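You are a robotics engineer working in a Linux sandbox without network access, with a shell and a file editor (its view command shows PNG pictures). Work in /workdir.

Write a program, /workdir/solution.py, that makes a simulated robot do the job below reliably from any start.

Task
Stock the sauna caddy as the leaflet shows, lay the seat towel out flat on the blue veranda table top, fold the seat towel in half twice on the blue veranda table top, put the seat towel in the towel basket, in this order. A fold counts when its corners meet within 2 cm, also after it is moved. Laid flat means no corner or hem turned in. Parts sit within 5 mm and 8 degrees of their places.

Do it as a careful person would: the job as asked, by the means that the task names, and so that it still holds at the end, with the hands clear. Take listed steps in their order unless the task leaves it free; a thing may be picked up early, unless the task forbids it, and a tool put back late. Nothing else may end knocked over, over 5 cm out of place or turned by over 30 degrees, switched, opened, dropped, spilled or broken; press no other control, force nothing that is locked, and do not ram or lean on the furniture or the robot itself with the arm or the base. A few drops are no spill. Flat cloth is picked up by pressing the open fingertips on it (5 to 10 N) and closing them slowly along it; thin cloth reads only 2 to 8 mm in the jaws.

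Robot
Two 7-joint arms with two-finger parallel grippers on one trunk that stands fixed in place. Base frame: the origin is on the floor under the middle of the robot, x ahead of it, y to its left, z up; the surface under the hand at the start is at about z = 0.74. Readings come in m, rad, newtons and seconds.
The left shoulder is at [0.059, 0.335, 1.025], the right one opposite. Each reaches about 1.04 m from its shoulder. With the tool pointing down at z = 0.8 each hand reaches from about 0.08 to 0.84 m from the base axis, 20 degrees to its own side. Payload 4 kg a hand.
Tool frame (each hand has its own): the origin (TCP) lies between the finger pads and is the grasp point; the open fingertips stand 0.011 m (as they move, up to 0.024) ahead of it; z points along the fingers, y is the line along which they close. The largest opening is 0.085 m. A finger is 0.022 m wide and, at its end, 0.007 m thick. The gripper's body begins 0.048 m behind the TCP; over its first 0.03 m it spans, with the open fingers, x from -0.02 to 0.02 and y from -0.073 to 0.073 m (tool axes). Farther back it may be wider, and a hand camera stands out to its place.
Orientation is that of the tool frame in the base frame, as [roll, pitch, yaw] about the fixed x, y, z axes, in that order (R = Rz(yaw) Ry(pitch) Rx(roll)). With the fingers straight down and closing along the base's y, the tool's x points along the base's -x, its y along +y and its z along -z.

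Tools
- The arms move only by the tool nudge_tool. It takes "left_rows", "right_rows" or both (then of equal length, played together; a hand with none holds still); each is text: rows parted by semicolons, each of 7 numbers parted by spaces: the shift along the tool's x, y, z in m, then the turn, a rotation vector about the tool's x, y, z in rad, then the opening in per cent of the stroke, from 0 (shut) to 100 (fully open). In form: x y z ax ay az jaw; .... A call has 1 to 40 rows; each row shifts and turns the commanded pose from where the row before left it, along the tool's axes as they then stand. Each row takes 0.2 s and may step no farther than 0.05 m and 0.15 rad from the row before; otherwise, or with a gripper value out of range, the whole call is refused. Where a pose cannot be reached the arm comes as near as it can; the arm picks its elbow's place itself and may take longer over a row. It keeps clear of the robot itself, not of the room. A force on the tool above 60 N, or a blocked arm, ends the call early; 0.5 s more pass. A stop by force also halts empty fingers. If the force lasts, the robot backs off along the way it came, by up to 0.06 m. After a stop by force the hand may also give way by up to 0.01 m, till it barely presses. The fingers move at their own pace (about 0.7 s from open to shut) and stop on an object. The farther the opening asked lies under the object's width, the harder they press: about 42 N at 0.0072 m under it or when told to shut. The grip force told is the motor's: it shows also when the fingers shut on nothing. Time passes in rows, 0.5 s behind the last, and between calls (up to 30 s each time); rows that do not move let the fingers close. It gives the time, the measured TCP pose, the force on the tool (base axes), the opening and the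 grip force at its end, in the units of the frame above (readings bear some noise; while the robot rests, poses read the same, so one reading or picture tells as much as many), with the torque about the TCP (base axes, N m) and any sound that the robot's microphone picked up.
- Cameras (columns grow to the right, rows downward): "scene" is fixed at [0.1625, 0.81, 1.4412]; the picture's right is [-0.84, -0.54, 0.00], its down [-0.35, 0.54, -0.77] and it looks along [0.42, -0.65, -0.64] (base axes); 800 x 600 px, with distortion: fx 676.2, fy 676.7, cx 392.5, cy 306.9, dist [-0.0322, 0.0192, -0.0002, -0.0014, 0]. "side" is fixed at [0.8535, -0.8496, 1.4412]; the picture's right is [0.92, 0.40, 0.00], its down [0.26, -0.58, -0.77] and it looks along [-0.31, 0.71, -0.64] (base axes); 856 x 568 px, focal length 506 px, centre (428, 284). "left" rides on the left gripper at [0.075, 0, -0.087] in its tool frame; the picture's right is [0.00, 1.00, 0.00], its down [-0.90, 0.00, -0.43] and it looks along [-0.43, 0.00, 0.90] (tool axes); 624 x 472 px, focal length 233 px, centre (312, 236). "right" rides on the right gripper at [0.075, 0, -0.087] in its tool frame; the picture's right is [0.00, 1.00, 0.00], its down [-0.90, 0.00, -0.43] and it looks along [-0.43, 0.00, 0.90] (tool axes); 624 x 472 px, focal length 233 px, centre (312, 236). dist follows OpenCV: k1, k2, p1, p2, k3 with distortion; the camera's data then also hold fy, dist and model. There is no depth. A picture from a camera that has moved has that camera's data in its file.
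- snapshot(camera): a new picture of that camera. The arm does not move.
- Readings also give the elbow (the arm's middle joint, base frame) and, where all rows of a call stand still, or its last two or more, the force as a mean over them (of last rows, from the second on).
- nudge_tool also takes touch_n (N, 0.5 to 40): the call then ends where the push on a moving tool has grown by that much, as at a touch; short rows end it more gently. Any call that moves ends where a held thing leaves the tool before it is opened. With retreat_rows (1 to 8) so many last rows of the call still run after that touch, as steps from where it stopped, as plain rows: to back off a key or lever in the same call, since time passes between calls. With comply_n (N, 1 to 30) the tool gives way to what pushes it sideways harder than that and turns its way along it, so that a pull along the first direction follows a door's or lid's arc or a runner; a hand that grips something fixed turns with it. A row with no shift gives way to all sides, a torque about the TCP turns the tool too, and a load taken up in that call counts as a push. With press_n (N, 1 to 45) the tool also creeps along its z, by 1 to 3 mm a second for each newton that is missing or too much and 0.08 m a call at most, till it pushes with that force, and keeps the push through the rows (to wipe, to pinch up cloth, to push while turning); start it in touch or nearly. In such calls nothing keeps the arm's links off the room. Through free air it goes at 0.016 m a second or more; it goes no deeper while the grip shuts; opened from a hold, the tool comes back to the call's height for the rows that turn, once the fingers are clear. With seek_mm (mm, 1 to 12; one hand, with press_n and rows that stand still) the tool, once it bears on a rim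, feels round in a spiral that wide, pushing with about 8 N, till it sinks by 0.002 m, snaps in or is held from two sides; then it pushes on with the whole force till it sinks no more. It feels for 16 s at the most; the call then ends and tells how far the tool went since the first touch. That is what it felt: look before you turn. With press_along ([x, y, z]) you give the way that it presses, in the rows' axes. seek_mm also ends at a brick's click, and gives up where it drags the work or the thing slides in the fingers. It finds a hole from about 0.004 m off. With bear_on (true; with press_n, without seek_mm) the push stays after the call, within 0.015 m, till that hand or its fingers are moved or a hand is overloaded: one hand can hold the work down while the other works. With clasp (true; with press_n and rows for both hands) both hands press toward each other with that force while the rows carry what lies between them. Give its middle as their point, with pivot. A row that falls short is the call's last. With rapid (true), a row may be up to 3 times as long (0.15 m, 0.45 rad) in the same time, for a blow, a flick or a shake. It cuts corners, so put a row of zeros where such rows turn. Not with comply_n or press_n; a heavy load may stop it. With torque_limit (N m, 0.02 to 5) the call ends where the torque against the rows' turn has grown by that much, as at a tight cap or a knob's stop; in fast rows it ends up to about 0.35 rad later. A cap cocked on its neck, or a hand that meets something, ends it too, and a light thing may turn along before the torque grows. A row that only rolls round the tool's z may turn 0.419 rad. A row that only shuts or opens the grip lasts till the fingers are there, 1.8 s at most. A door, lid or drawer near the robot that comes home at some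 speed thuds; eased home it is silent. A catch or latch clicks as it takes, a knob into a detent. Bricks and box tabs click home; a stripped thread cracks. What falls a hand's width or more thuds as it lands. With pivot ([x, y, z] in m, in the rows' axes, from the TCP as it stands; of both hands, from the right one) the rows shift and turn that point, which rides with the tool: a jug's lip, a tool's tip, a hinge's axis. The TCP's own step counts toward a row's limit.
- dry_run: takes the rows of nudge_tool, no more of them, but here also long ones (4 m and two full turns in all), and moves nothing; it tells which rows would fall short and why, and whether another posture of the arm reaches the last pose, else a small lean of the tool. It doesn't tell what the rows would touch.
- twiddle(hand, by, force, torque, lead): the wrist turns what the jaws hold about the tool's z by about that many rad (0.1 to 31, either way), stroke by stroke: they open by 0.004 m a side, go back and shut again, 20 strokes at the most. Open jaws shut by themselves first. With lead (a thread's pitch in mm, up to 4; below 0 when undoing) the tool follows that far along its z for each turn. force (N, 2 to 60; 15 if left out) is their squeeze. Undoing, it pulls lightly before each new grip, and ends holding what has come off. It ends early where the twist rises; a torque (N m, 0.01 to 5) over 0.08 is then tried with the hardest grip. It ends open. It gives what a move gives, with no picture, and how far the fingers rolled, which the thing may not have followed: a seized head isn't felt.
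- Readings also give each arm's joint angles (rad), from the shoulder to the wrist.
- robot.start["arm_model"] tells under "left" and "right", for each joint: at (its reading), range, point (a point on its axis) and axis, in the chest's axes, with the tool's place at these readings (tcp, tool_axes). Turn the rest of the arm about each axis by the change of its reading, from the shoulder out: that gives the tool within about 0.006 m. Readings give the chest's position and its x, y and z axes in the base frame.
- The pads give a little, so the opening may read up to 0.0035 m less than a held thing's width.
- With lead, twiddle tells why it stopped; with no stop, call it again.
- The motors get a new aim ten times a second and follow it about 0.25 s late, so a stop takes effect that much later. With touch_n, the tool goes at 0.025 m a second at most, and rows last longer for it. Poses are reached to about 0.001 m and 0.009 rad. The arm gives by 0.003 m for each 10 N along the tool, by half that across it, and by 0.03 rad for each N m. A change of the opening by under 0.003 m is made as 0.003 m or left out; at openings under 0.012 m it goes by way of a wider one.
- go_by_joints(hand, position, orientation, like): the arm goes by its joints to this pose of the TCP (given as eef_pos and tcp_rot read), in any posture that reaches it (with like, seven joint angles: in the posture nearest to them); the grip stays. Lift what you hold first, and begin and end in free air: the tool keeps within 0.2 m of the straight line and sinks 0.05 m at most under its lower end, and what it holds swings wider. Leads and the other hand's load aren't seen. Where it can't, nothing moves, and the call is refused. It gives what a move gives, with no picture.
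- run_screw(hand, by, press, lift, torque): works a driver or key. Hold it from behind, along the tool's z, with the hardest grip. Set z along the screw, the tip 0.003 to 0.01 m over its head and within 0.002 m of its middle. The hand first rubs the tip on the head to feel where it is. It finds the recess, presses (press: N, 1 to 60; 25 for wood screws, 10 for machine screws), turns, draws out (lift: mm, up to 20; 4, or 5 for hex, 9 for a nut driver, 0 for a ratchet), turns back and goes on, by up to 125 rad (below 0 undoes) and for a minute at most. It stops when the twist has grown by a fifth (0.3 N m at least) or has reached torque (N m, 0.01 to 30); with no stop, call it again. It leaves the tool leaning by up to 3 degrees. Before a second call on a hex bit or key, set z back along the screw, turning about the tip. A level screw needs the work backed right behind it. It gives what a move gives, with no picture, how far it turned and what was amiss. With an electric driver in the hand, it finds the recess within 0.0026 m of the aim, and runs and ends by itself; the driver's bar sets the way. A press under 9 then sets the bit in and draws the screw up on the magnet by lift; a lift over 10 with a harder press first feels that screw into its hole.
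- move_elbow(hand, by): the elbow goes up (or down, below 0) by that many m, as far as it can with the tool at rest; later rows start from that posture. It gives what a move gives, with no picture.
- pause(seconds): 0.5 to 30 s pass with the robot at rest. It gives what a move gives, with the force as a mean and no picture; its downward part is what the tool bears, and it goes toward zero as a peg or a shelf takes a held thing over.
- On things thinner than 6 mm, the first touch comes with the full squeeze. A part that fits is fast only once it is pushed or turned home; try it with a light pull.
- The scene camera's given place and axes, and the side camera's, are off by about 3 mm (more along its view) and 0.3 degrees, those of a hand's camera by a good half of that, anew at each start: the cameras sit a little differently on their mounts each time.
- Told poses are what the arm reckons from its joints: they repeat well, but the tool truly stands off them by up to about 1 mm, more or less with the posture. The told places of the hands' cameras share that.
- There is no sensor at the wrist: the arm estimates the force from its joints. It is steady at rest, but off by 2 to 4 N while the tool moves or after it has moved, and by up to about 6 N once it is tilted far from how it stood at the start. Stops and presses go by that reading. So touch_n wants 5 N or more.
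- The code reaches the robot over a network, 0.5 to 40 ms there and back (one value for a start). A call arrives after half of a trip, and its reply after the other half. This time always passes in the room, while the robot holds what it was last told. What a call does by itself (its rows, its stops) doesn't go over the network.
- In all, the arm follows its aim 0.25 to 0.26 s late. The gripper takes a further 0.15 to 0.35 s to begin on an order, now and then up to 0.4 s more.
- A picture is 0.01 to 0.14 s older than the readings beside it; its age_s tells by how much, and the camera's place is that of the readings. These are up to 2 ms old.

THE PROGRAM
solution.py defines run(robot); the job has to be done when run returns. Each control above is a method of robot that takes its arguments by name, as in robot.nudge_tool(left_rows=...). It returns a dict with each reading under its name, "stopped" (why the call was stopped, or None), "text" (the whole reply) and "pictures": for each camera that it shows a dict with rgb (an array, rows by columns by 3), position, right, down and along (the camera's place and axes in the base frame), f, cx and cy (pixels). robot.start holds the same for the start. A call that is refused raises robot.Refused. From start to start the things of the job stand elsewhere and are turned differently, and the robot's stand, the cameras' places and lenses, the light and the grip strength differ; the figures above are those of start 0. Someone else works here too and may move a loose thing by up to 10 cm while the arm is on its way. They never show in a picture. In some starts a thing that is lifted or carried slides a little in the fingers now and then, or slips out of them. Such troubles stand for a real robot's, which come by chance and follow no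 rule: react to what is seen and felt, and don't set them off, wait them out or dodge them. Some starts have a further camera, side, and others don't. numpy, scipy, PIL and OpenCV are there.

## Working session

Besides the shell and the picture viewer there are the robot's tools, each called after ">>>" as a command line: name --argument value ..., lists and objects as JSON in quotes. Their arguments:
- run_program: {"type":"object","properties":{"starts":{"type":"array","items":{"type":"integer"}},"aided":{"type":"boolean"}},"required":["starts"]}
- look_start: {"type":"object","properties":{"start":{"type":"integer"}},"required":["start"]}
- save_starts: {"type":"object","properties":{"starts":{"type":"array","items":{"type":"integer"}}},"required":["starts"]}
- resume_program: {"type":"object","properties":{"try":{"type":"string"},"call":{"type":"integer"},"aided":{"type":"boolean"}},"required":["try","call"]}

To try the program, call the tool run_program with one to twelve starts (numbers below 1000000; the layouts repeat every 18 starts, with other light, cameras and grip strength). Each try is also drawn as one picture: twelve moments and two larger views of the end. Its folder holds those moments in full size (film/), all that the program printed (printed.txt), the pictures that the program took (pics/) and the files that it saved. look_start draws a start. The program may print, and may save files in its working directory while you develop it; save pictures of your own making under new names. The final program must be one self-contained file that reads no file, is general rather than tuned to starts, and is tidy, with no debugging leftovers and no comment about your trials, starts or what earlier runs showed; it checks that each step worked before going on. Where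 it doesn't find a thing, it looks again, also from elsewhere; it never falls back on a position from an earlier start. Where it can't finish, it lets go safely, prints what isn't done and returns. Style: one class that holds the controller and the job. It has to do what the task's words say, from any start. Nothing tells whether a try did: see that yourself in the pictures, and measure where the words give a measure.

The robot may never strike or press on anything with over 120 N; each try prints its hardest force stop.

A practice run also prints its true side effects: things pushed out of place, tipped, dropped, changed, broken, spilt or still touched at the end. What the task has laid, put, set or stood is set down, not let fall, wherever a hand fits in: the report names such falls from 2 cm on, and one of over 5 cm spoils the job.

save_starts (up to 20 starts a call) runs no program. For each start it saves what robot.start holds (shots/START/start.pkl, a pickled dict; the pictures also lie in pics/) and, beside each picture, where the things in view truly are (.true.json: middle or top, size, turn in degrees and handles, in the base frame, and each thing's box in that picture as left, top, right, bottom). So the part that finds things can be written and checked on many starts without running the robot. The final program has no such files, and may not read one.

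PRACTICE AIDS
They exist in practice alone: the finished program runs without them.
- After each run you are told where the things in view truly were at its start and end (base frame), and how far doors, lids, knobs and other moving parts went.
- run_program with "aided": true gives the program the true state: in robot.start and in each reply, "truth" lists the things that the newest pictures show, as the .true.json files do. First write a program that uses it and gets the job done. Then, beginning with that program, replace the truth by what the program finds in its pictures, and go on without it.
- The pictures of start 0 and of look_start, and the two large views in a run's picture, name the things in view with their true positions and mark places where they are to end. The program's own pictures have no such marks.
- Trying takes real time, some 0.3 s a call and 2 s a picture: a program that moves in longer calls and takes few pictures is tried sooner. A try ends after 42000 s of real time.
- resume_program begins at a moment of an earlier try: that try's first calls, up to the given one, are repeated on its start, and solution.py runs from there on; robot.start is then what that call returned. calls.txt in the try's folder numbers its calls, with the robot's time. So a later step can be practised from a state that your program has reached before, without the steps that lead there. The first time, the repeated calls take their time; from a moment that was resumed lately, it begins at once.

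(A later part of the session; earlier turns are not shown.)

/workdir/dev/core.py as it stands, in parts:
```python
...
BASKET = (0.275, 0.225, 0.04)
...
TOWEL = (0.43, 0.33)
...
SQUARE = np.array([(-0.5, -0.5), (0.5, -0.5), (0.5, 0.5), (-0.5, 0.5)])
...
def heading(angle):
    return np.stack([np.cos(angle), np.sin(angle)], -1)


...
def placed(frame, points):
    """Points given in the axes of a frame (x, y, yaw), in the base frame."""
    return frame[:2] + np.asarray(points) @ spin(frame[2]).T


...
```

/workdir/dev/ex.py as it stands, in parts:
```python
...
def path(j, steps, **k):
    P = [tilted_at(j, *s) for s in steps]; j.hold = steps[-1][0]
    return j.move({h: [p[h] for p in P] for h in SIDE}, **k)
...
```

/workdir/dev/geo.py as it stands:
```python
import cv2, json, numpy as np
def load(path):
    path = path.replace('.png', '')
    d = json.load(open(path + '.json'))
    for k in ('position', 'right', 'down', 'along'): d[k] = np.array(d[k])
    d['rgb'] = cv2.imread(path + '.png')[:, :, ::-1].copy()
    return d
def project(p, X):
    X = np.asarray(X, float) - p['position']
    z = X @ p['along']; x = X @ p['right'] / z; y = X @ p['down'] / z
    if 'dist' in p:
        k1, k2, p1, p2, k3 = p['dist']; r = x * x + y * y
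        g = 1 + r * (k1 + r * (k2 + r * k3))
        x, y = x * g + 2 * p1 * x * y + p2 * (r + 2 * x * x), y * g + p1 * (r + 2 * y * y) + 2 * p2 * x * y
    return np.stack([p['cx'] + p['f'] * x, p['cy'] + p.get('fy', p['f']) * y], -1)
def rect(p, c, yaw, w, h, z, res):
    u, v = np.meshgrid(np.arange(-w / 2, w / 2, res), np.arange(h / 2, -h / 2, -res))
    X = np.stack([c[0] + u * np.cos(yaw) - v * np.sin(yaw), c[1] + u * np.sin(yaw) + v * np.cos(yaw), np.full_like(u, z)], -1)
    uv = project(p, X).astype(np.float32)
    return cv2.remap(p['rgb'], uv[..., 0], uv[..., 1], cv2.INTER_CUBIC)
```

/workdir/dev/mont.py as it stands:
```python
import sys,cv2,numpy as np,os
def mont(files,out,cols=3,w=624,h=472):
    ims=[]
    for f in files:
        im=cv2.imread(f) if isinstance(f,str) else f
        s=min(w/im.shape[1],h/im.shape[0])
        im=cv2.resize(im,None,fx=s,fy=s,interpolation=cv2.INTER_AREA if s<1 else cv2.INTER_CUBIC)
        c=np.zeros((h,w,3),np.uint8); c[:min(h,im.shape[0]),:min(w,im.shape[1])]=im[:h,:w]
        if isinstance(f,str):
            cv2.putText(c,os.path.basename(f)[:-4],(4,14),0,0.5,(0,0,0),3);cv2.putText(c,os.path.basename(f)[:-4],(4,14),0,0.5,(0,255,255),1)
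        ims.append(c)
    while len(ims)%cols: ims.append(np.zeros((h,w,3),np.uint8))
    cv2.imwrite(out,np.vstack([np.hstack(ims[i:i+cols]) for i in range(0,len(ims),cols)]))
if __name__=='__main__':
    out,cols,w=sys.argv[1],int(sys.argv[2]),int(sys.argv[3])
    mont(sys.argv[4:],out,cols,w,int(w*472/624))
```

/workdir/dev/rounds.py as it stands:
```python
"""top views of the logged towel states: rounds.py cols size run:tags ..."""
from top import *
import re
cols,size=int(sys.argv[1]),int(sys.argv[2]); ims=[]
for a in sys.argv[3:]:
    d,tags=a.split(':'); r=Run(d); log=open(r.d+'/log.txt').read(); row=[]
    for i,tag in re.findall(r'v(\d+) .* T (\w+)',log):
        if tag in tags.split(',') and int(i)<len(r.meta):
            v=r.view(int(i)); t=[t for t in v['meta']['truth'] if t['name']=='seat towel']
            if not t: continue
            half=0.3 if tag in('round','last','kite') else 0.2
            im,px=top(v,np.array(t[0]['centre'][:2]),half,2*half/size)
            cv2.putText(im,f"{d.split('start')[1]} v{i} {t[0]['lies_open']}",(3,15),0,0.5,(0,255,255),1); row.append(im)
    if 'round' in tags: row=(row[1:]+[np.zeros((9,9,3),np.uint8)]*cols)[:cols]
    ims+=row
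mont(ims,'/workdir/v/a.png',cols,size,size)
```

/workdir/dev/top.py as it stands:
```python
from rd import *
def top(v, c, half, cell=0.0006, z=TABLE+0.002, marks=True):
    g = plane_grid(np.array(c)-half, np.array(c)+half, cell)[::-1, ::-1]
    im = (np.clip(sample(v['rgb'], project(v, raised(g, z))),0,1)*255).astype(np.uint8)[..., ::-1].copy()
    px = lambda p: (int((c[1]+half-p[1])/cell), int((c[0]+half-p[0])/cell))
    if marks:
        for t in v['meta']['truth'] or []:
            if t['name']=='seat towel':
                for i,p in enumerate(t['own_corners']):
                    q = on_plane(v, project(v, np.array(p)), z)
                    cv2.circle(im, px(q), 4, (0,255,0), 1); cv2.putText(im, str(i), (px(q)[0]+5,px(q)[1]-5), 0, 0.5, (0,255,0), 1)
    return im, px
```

View /workdir/v/b.png

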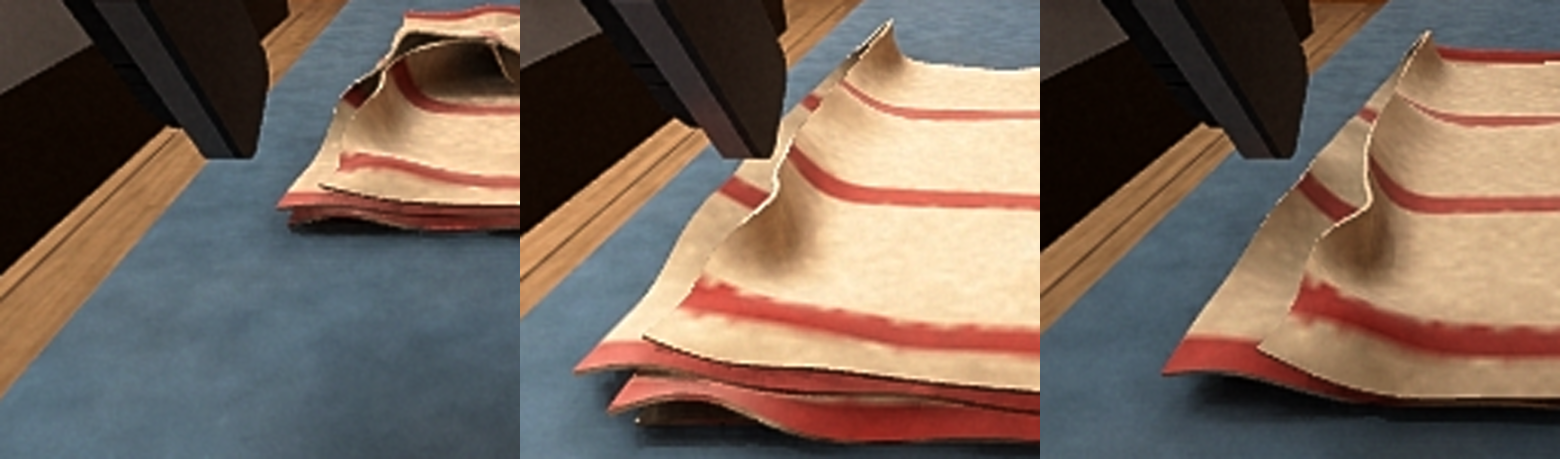

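View /workdir/v/a.png

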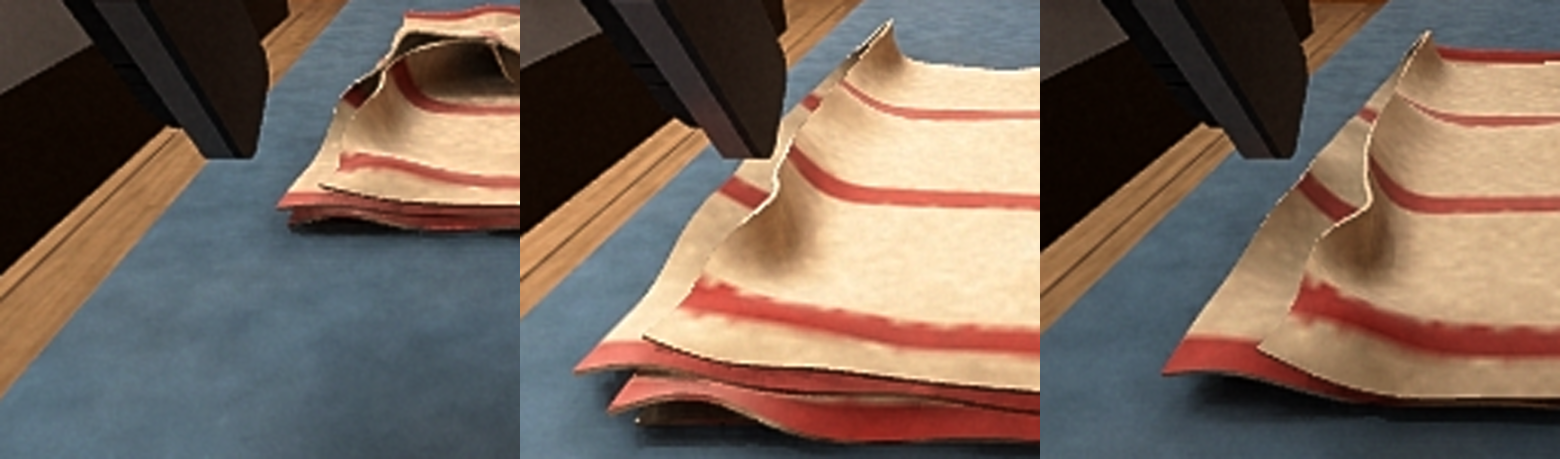

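```bash
cd /workdir; for d in runs/01[12]*; do echo $d $(ls $d | tr '\n' ' ') $(du -sm $d | cut -f1) $(ls $d/pics | wc -l); done; df -h /workdir | tail -1; ls -la runs/012_start11; grep -v -E 'touch|hover|down|after|caddy|found' runs/012_start10/log.txt | cut -c1-220 | tail -50
```

```text
runs/011_start0 calls.txt film film.png log.txt pics printed.txt solution.py views.pkl 50 184
runs/011_start1 calls.txt film film.png log.txt pics printed.txt solution.py views.pkl 38 170
runs/011_start10 calls.txt film film.png log.txt pics printed.txt solution.py views.pkl 36 152
runs/011_start11 calls.txt film film.png log.txt pics printed.txt solution.py views.pkl 30 104
runs/011_start2 calls.txt film film.png log.txt pics printed.txt solution.py views.pkl 35 140
runs/011_start3 calls.txt film film.png log.txt pics printed.txt solution.py views.pkl 30 126
runs/011_start4 calls.txt film film.png log.txt pics printed.txt solution.py views.pkl 42 178
runs/011_start5 calls.txt film film.png log.txt pics printed.txt solution.py views.pkl 35 134
runs/011_start6 calls.txt film film.png log.txt pics printed.txt solution.py views.pkl 31 124
runs/011_start7 calls.txt film film.png log.txt pics printed.txt solution.py views.pkl 33 146
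runs/011_start8 calls.txt film film.png log.txt pics printed.txt solution.py views.pkl 28 126
runs/011_start9 calls.txt film film.png log.txt pics printed.txt solution.py views.pkl 27 104
runs/012_start10 calls.txt film film.png log.txt pics printed.txt solution.py 37 160
runs/012_start11 calls.txt film film.png log.txt pics printed.txt solution.py views.pkl 45 168
runs/012_start12 calls.txt film film.png log.txt pics printed.txt solution.py 37 172
runs/012_start13 calls.txt film film.png log.txt pics printed.txt solution.py views.pkl 46 186
runs/012_start14 calls.txt film film.png log.txt pics printed.txt solution.py views.pkl 40 160
runs/012_start15 calls.txt film film.png log.txt pics printed.txt solution.py views.pkl 42 162
runs/012_start16 calls.txt film film.png log.txt pics printed.txt solution.py 44 178
runs/012_start17 calls.txt film film.png log.txt pics printed.txt solution.py views.pkl 40 180
runs/012_start6 calls.txt film film.png log.txt pics printed.txt solution.py 40 176
runs/012_start7 calls.txt film film.png log.txt pics printed.txt solution.py views.pkl 36 166
runs/012_start8 calls.txt film film.png log.txt pics printed.txt solution.py views.pkl 44 200
runs/012_start9 calls.txt film film.png log.txt pics printed.txt solution.py views.pkl 43 188
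/dev/vda        252G  4.0G   78G   5% /
total 1856
drwxr-xr-x  4 agent agent    4096 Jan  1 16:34 .
drwxr-xr-x 99 agent agent    4096 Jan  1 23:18 ..
-rw-r--r--  1 agent agent    6266 Jan  1  1970 calls.txt
drwxr-xr-x  2 agent agent    4096 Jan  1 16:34 film
-rw-r--r--  1 agent agent 1638157 Jan  1  1970 film.png
-rw-r--r--  1 agent agent    8608 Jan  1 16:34 log.txt
drwxr-xr-x  2 agent agent    4096 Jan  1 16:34 pics
-rw-r--r--  1 agent agent       0 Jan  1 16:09 printed.txt
-rw-r--r--  1 agent agent      67 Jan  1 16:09 solution.py
-rw-r--r--  1 agent agent  219208 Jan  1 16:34 views.pkl
[223 v53 t408 r1584] hems []
[227 v53 t424 r1657] shut [(0.0078, [0.1, -1.0, 8.7])]
[232 v55 t434 r1731] T kite open 0.25 top 0.917 [[0.53, 0.316, 0.816], [0.442, 0.084, 0.746], [0.599, 0.181, 0.748], [0.526, 0.337, 0.781]]
[232 v55 t434 r1731] corners [[[0.52, 0.059], [-0.561, 0.828]], [[0.444, 0.086], [0.819, 0.574]]]
[235 v55 t452 r1847] shut [(0.0067, [-0.3, 1.2, 7.1])]
  [237] STOP stopped in row 2 (right hand): the held thing left the tool; the commanded pose is now the measured one
[239 v56 t461 r1903] span 0.5297450285354235
[246 v57 t475 r1949] T round open 0.21 top 0.793 [[0.534, 0.235, 0.753], [0.397, 0.215, 0.746], [0.615, 0.223, 0.741], [0.543, 0.268, 0.759]]
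[246 v57 t475 r1949] sheet [-250. -161. -175. -190.] stray 31.8 area 0.223
[246 v57 t475 r1949] hems []
  [248] !! right hand out of reach, approached as far as the arm can: row 15 (row 15: joint 4 at its end (1 is at the shoulder); short by 0.02 m and 0.07 rad)
[250 v57 t497 r1991] shut [(0.0019, [-0.7, -0.3, 3.8])]
[255 v59 t506 r2041] T kite open 0.2 top 0.913 [[0.494, -0.121, 0.742], [0.541, -0.045, 0.741], [0.537, 0.031, 0.741], [0.492, -0.122, 0.864]]
[255 v59 t506 r2041] corners [[[0.601, -0.003], [-0.873, -0.488]], [[0.477, 0.044], [0.677, -0.736]], [[0.47, 0.038], [0.804, -0.595]]]
[258 v59 t520 r2136] shut [(0.0059, [-0.4, 2.4, 6.9])]
[262 v60 t527 r2182] span 0.289534628979918
[270 v61 t547 r2289] T kite open 0.21 top 0.926 [[0.481, 0.087, 0.741], [0.508, 0.299, 0.759], [0.545, 0.355, 0.925], [0.493, 0.146, 0.751]]
[270 v61 t547 r2289] corners []
[273 v61 t561 r2378] shut [(0.0033, [-0.2, -0.9, 7.3])]
[277 v62 t568 r2428] span 0.370160746168884
[285 v63 t584 r2528] T kite open 0.22 top 0.917 [[0.504, -0.118, 0.762], [0.494, 0.061, 0.743], [0.567, 0.053, 0.741], [0.524, -0.141, 0.827]]
[285 v63 t584 r2528] corners [[[0.493, 0.132], [0.646, -0.763]], [[0.488, 0.128], [0.707, -0.707]]]
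[288 v63 t594 r2586] shut [(0.0041, [-0.3, 0.7, 5.7])]
[292 v64 t601 r2628] span 0.3466815202299336
[300 v65 t618 r2719] T kite open 0.26 top 0.923 [[0.433, 0.144, 0.745], [0.54, 0.333, 0.759], [0.521, 0.417, 0.821], [0.453, 0.146, 0.747]]
[300 v65 t618 r2719] corners [[[0.375, 0.105], [0.989, 0.149]]]
[303 v65 t639 r2832] shut [(0.0041, [0.2, 1.0, 8.9])]
[307 v66 t645 r2871] span 0.33609301746273207
[317 v67 t662 r2937] T round open 0.24 top 0.797 [[0.441, -0.088, 0.741], [0.463, 0.153, 0.743], [0.52, 0.274, 0.743], [0.495, -0.044, 0.741]]
[317 v67 t662 r2937] sheet [-192. -230.  -20. -132.] stray 31.8 area 0.239
[317 v67 t662 r2937] hems []
[321 v67 t679 r3009] shut [(0.0085, [-0.8, 1.1, 6.8])]
  [323] STOP stopped in row 3 (right hand): the held thing left the tool; the commanded pose is now the measured one
[324 v68 t682 r3016] T kite open 0.24 top 0.8 [[0.445, -0.076, 0.741], [0.463, 0.152, 0.743], [0.52, 0.274, 0.744], [0.49, -0.051, 0.741]]
[331 v69 t692 r3033] T round open 0.24 top 0.789 [[0.438, -0.086, 0.741], [0.463, 0.152, 0.743], [0.52, 0.274, 0.743], [0.49, -0.051, 0.741]]
[331 v69 t692 r3033] sheet [ -12. -108. -181. -243.] stray 42.1 area 0.246
[331 v69 t692 r3033] hems []
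[335 v69 t710 r3074] shut [(0.003, [-2.2, -0.9, 9.6])]
[340 v71 t720 r3116] T kite open 0.27 top 0.913 [[0.53, 0.026, 0.744], [0.51, 0.224, 0.748], [0.501, 0.341, 0.901], [0.525, 0.153, 0.753]]
[340 v71 t720 r3116] corners [[[0.468, 0.03], [0.707, 0.707]]]
[343 v71 t735 r3186] shut [(0.0063, [-0.1, 0.0, 6.6])]
  [345] STOP stopped in row 2 (right hand): the held thing left the tool; the commanded pose is now the measured one
[347 v72 t744 r3226] span 0.5290502055919953
[354 v73 t757 r3251] T round open 0.23 top 0.8 [[0.527, 0.081, 0.744], [0.494, 0.332, 0.741], [0.484, 0.269, 0.787], [0.515, 0.209, 0.752]]
[354 v73 t757 r3251] sheet [-186. -135. -111. -252.] stray 47.4 area 0.243
[354 v73 t757 r3251] hems []
[358 v73 t768 r3294] shut [(0.0041, [0.6, 2.1, 9.1])]
[363 v75 t778 r3356] T kite open 0.2 top 0.929 [[0.498, 0.181, 0.744], [0.553, 0.341, 0.85], [0.424, 0.289, 0.741], [0.581, 0.199, 0.741]]
[363 v75 t778 r3356] corners []
  [364] !! right hand out of reach, approached as far as the arm can: row 5 (row 5: joint 4 at its end (1 is at the shoulder); short by 0.008 m and 0.0 rad)
```

```bash
cd /workdir; python dev/rounds.py 7 220 $(for d in 7 8 9 11 13 14 15 17; do echo 012_start$d:round,last; done); cp v/a.png v/b.png;  python dev/rounds.py 7 220 $(for d in 0 1 2 3 4 6 8 9; do echo 011_start$d:round,last; done)
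```

```text
(no output)
```

View /workdir/v/b.png

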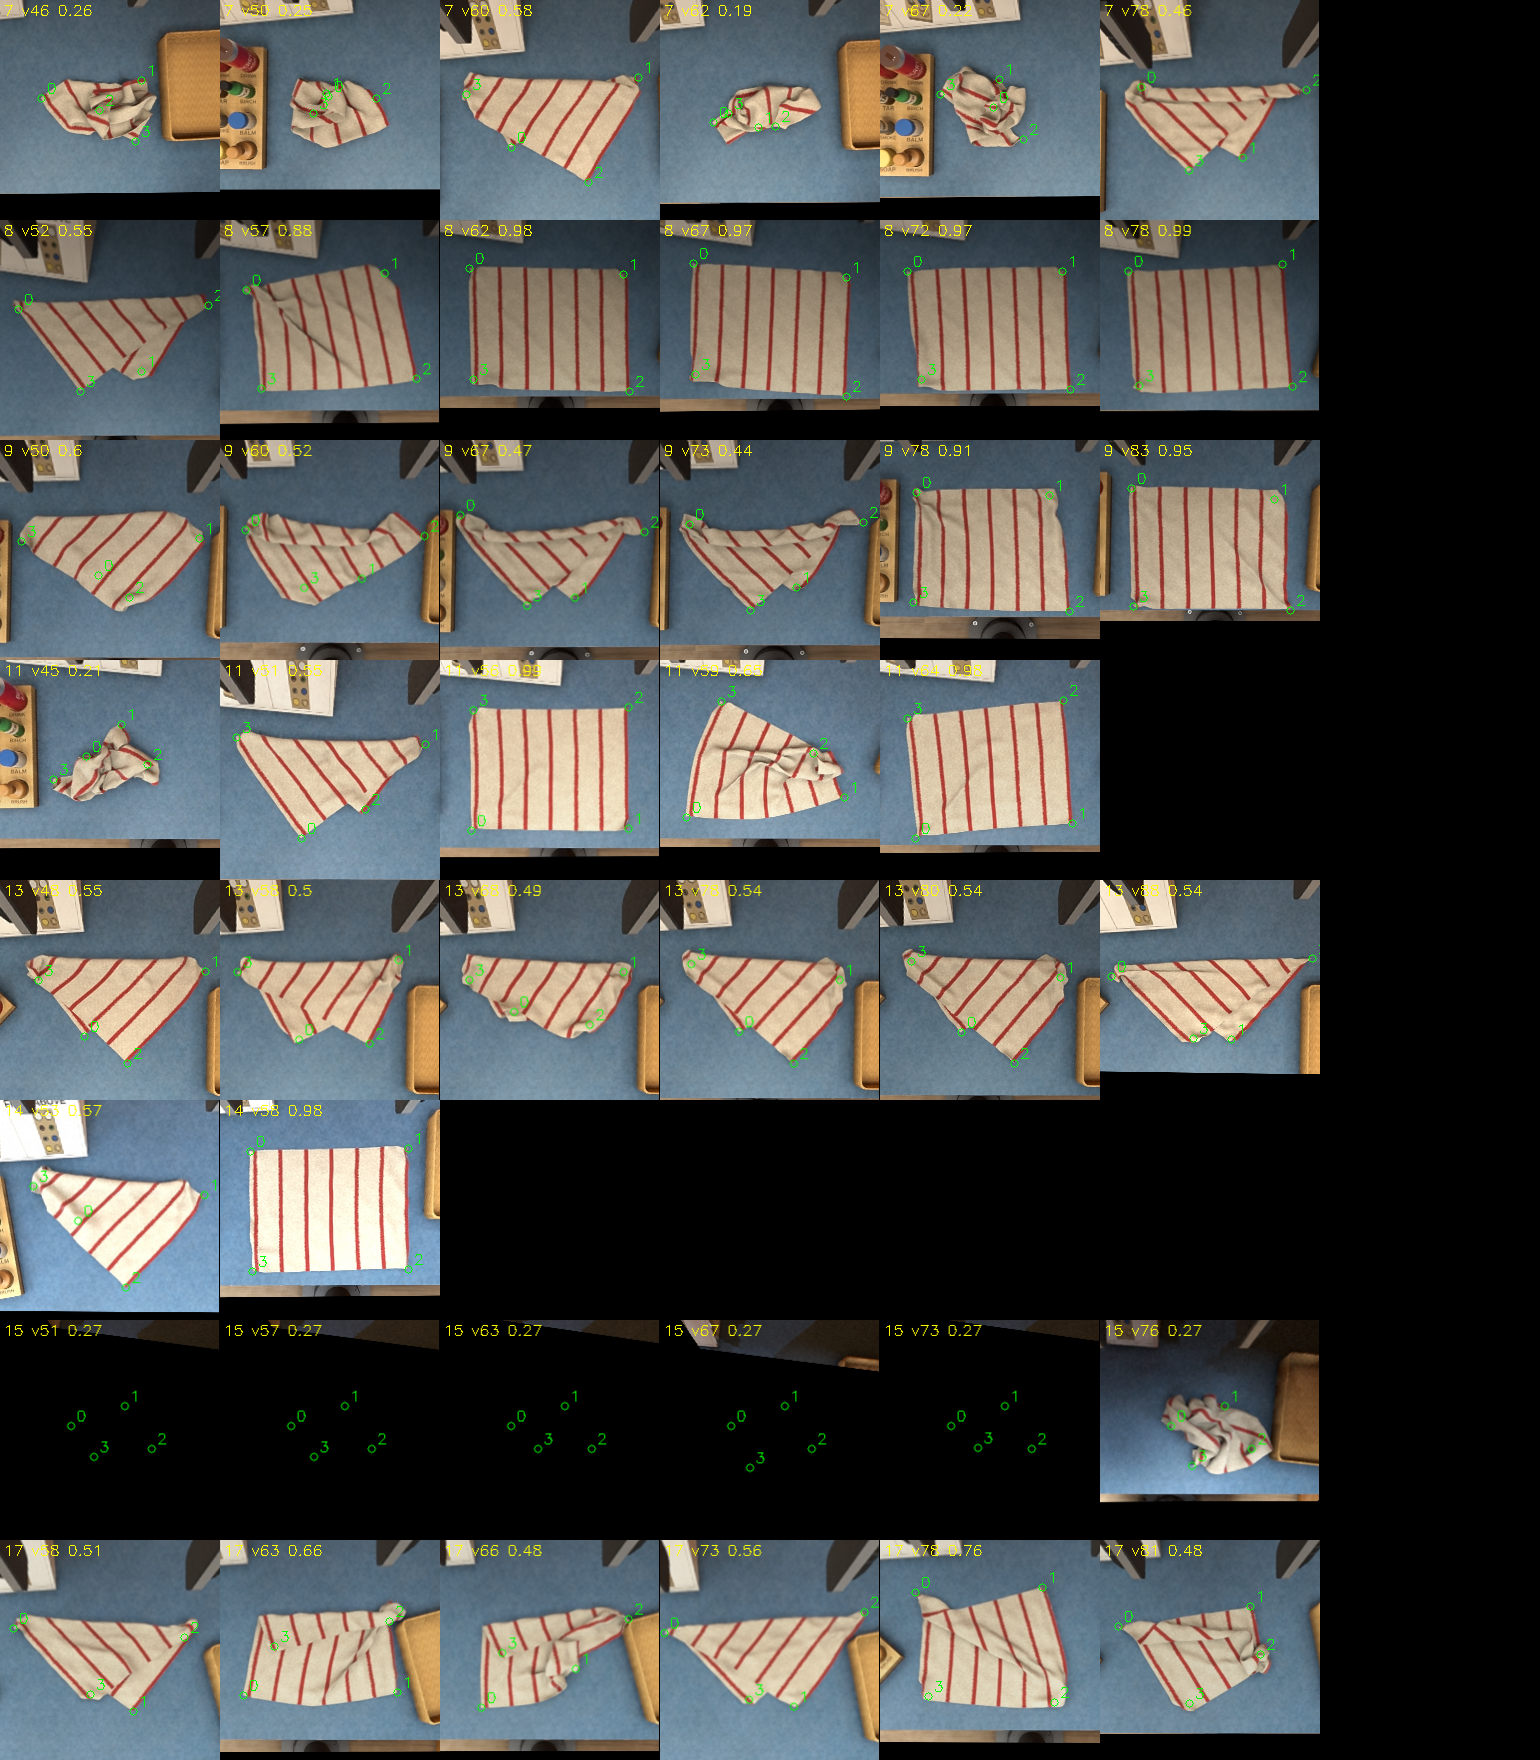

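View /workdir/v/a.png

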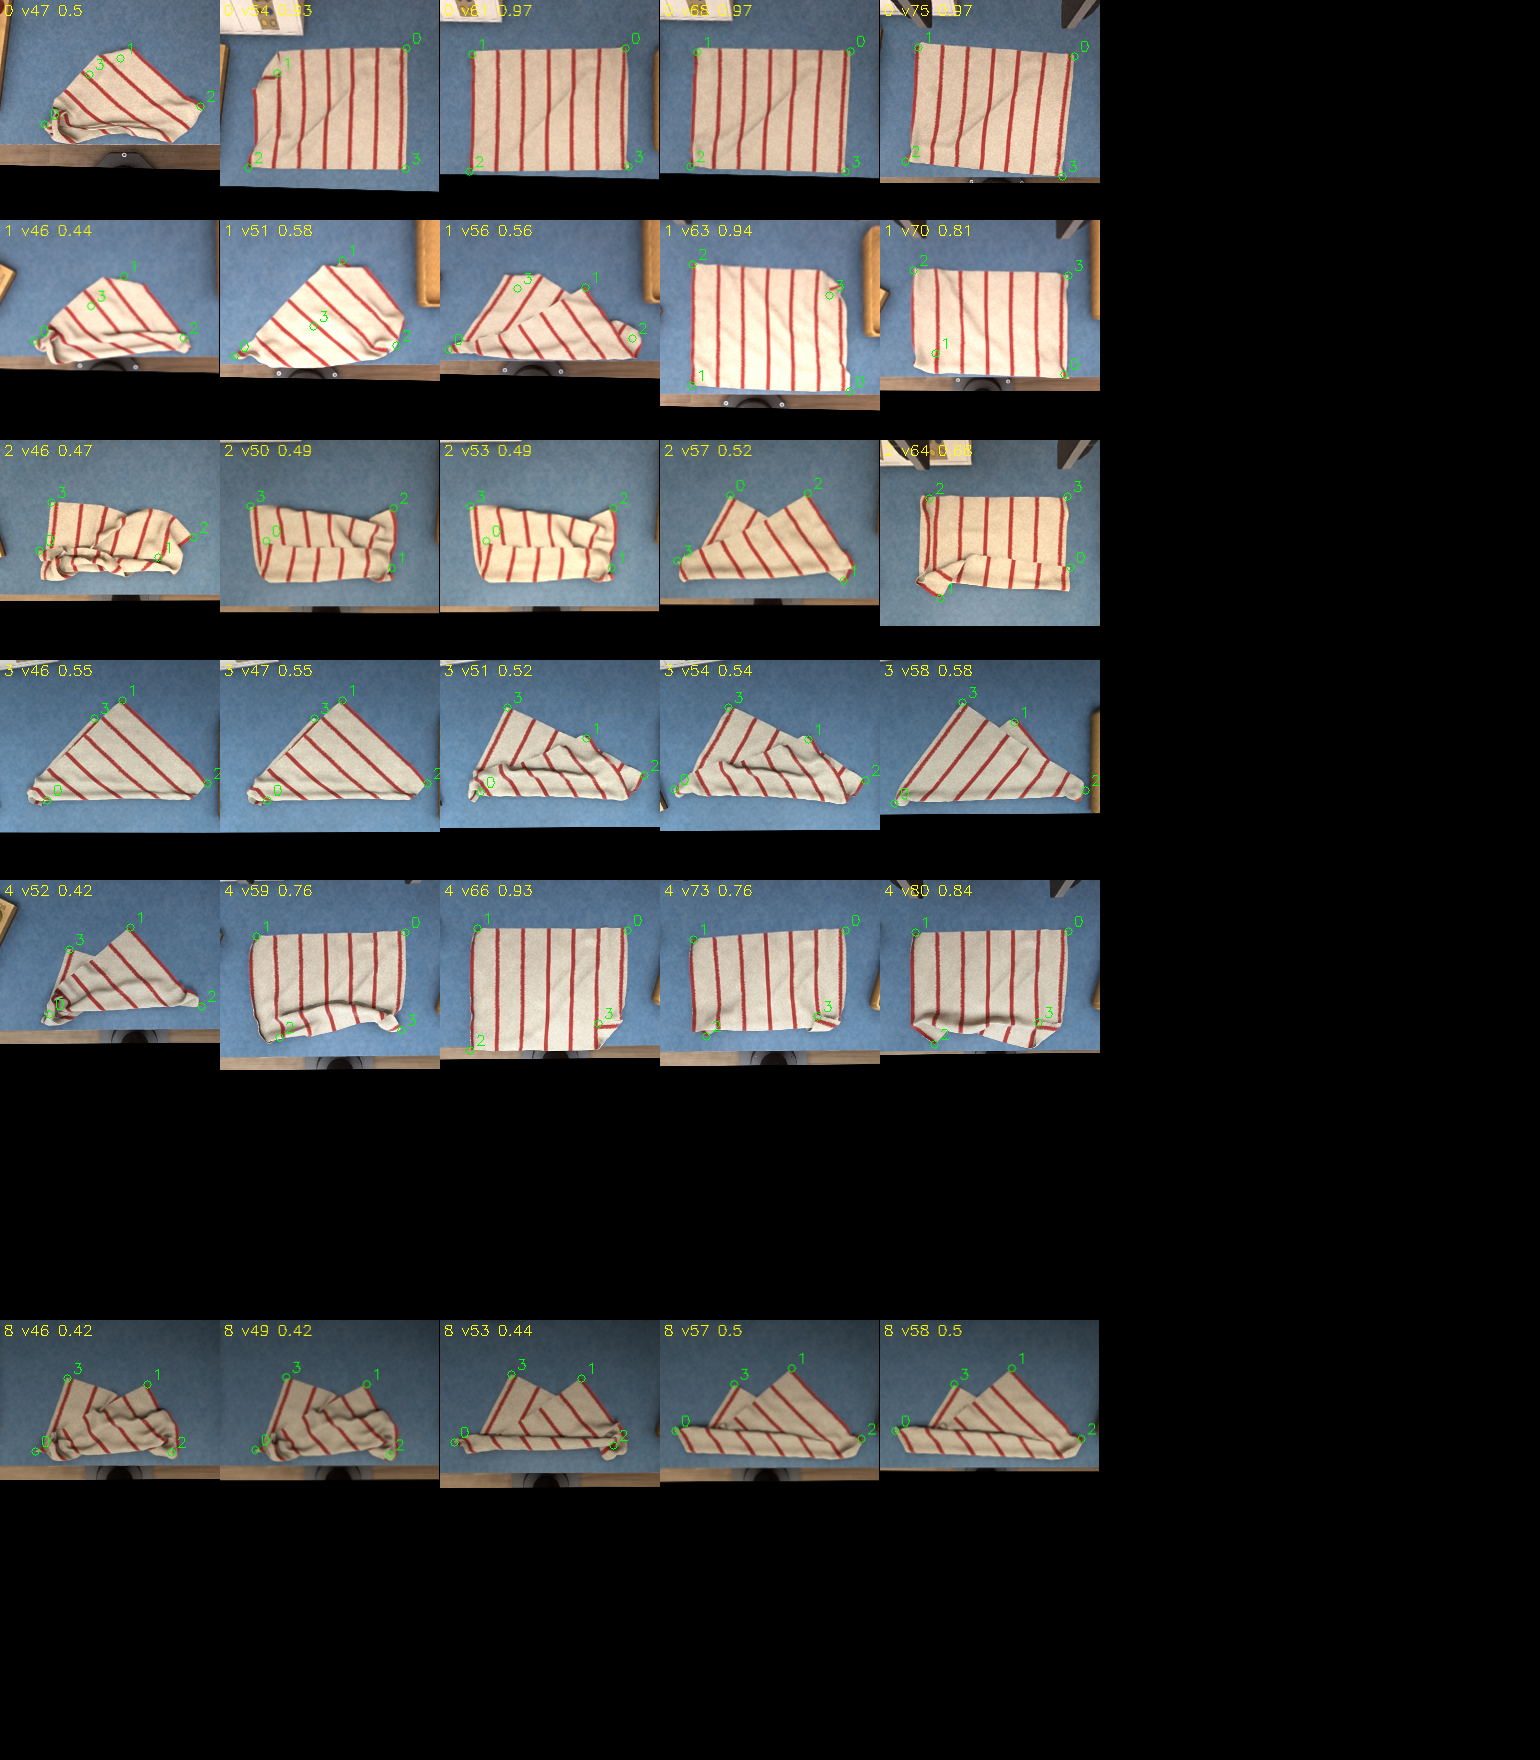

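```bash
cd /workdir; cp dev/core.py dev/core_053.py; tail -n 3 runs/053*/log.txt | cut -c1-200; cat > /tmp/lay.py <<'E'
import sys, json, glob
sys.path.insert(0,'/workdir/dev')
from rd import *
import re
f = lambda t: np.array(t.split(), float)
seen={}
for d in sorted(glob.glob('/workdir/runs/01[12]*')):
    log=open(d+'/log.txt').read(); k=int(d.split('start')[1])
    try:
        seen[k]=dict(caddy=f(re.findall(r'calibrated \[(.*?)\]', log)[-1]), leaflet = f(re.findall(r'leaflet \[(.*?)\]', log)[-1]), basket = f(re.findall(r'basket \[(.*?)\]', log)[-1]),
         front = float(re.findall(r'front ([\d.]+)', log)[-1]), site = f(re.findall(r'site \[(.*?)\]', log)[-1]))
    except Exception as e: print(k,e)
pickle.dump(seen,open('/workdir/dev/layouts.pkl','wb'))
for k,L in sorted(seen.items()):
    b=L['basket']; out=[]
    for swerve in (0,0.1,0.2):
        s=-np.sign(b[2])*swerve; a=b[2]+s
        way=heading(a-np.pi/2); place=b[:2]-(BASKET[1]/2+0.05+TOWEL[1]/4+0.11*abs(s))*way
        c=placed(np.r_[place,a],SQUARE*np.array(TOWEL)/2)
        out.append(round(c[:,0].min()-L['front'],3))
    print(k,'front',round(L['front'],3),'site',L['site'],'basket',np.round(b,2),'caddy',np.round(L['caddy'],2),'leaf',np.round(L['leaflet'],2),out)
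E
python /tmp/lay.py
```

```text
[75 v15 t528 r257] C in [[493, -303, 13], [478, -308, 10], [471, -307, 13], [470, -326, 14]] 0.782
[80 v16 t532 r267] C stowed [[492, -306, 13], [476, -312, 10], [469, -311, 13], [468, -329, 13]] 0.776
[80 v16 t532 r267] == stowed 33
11 list index out of range
6 list index out of range
9 list index out of range
0 front 0.373 site [ 0.57  -0.005] basket [ 0.59 -0.42 -0.01] caddy [0.62 0.4  4.59] leaf [ 0.82  0.32 -0.03] [np.float64(0.11), np.float64(0.078), np.float64(0.043)]
1 front 0.322 site [ 0.495 -0.06 ] basket [ 0.61 -0.44  0.02] caddy [0.56 0.39 5.79] leaf [0.8  0.17 0.02] [np.float64(0.177), np.float64(0.198), np.float64(0.219)]
2 front 0.244 site [0.45  0.015] basket [ 0.52 -0.41 -0.08] caddy [0.46 0.45 5.02] leaf [0.67 0.29 0.03] [np.float64(0.182), np.float64(0.162), np.float64(0.128)]
3 front 0.277 site [0.54 0.13] basket [ 0.46 -0.28 -0.  ] caddy [0.47 0.56 2.  ] leaf [0.73 0.48 0.16] [np.float64(0.078), np.float64(0.045), np.float64(0.011)]
4 front 0.277 site [0.48  0.045] basket [ 0.49 -0.38 -0.29] caddy [0.49 0.47 1.12] leaf [0.75 0.39 0.02] [np.float64(0.152), np.float64(0.136), np.float64(0.118)]
5 front 0.322 site [0.485 0.03 ] basket [ 0.48 -0.36  0.06] caddy [0.57 0.39 4.75] leaf [0.79 0.23 0.03] [np.float64(0.03), np.float64(0.057), np.float64(0.076)]
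6 front 0.226 site [0.445 0.04 ] basket [ 0.55 -0.38  0.16] caddy [0.45 0.45 4.69] leaf [0.68 0.41 0.01] [np.float64(0.161), np.float64(0.192), np.float64(0.219)]
7 front 0.223 site [0.46 0.02] basket [ 0.5  -0.38  0.05] caddy [0.44 0.4  4.7 ] leaf [0.69 0.3  0.09] [np.float64(0.156), np.float64(0.182), np.float64(0.202)]
8 front 0.277 site [0.48  0.005] basket [ 0.47 -0.42 -0.29] caddy [0.51 0.43 4.73] leaf [ 0.72  0.29 -0.13] [np.float64(0.136), np.float64(0.12), np.float64(0.102)]
9 front 0.325 site [0.505 0.03 ] basket [ 0.51 -0.35 -0.07] caddy [0.53 0.37 4.69] leaf [0.8  0.33 0.03] [np.float64(0.085), np.float64(0.063), np.float64(0.029)]
10 front 0.274 site [0.49 0.11] basket [ 0.55 -0.29 -0.01] caddy [0.5  0.56 4.51] leaf [ 0.73  0.39 -0.03] [np.float64(0.172), np.float64(0.14), np.float64(0.105)]
11 front 0.274 site [0.49  0.025] basket [ 0.54 -0.42 -0.41] caddy [0.52 0.43 4.73] leaf [ 0.73  0.23 -0.09] [np.float64(0.229), np.float64(0.214), np.float64(0.196)]
12 front 0.223 site [0.485 0.015] basket [ 0.5  -0.39  0.23] caddy [0.47 0.41 4.44] leaf [0.68 0.36 0.04] [np.float64(0.096), np.float64(0.125), np.float64(0.158)]
13 front 0.274 site [ 0.48  -0.025] basket [ 0.44 -0.39 -0.01] caddy [0.47 0.4  3.96] leaf [0.73 0.26 0.07] [np.float64(0.06), np.float64(0.028), np.float64(-0.006)]
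14 front 0.274 site [0.48 0.11] basket [ 0.58 -0.29 -0.03] caddy [0.52 0.5  4.89] leaf [0.74 0.45 0.06] [np.float64(0.208), np.float64(0.181), np.float64(0.146)]
15 front 0.373 site [ 0.565 -0.01 ] basket [ 0.59 -0.4  -0.11] caddy [0.57 0.43 2.28] leaf [ 0.79  0.23 -0.05] [np.float64(0.124), np.float64(0.107), np.float64(0.075)]
16 front 0.226 site [0.44  0.015] basket [ 0.46 -0.41  0.11] caddy [0.45 0.46 1.58] leaf [ 0.67  0.27 -0.03] [np.float64(0.089), np.float64(0.121), np.float64(0.142)]
17 front 0.274 site [0.48  0.135] basket [ 0.48 -0.28  0.27] caddy [0.52 0.59 5.55] leaf [0.74 0.47 0.05] [np.float64(0.015), np.float64(0.043), np.float64(0.074)]
```

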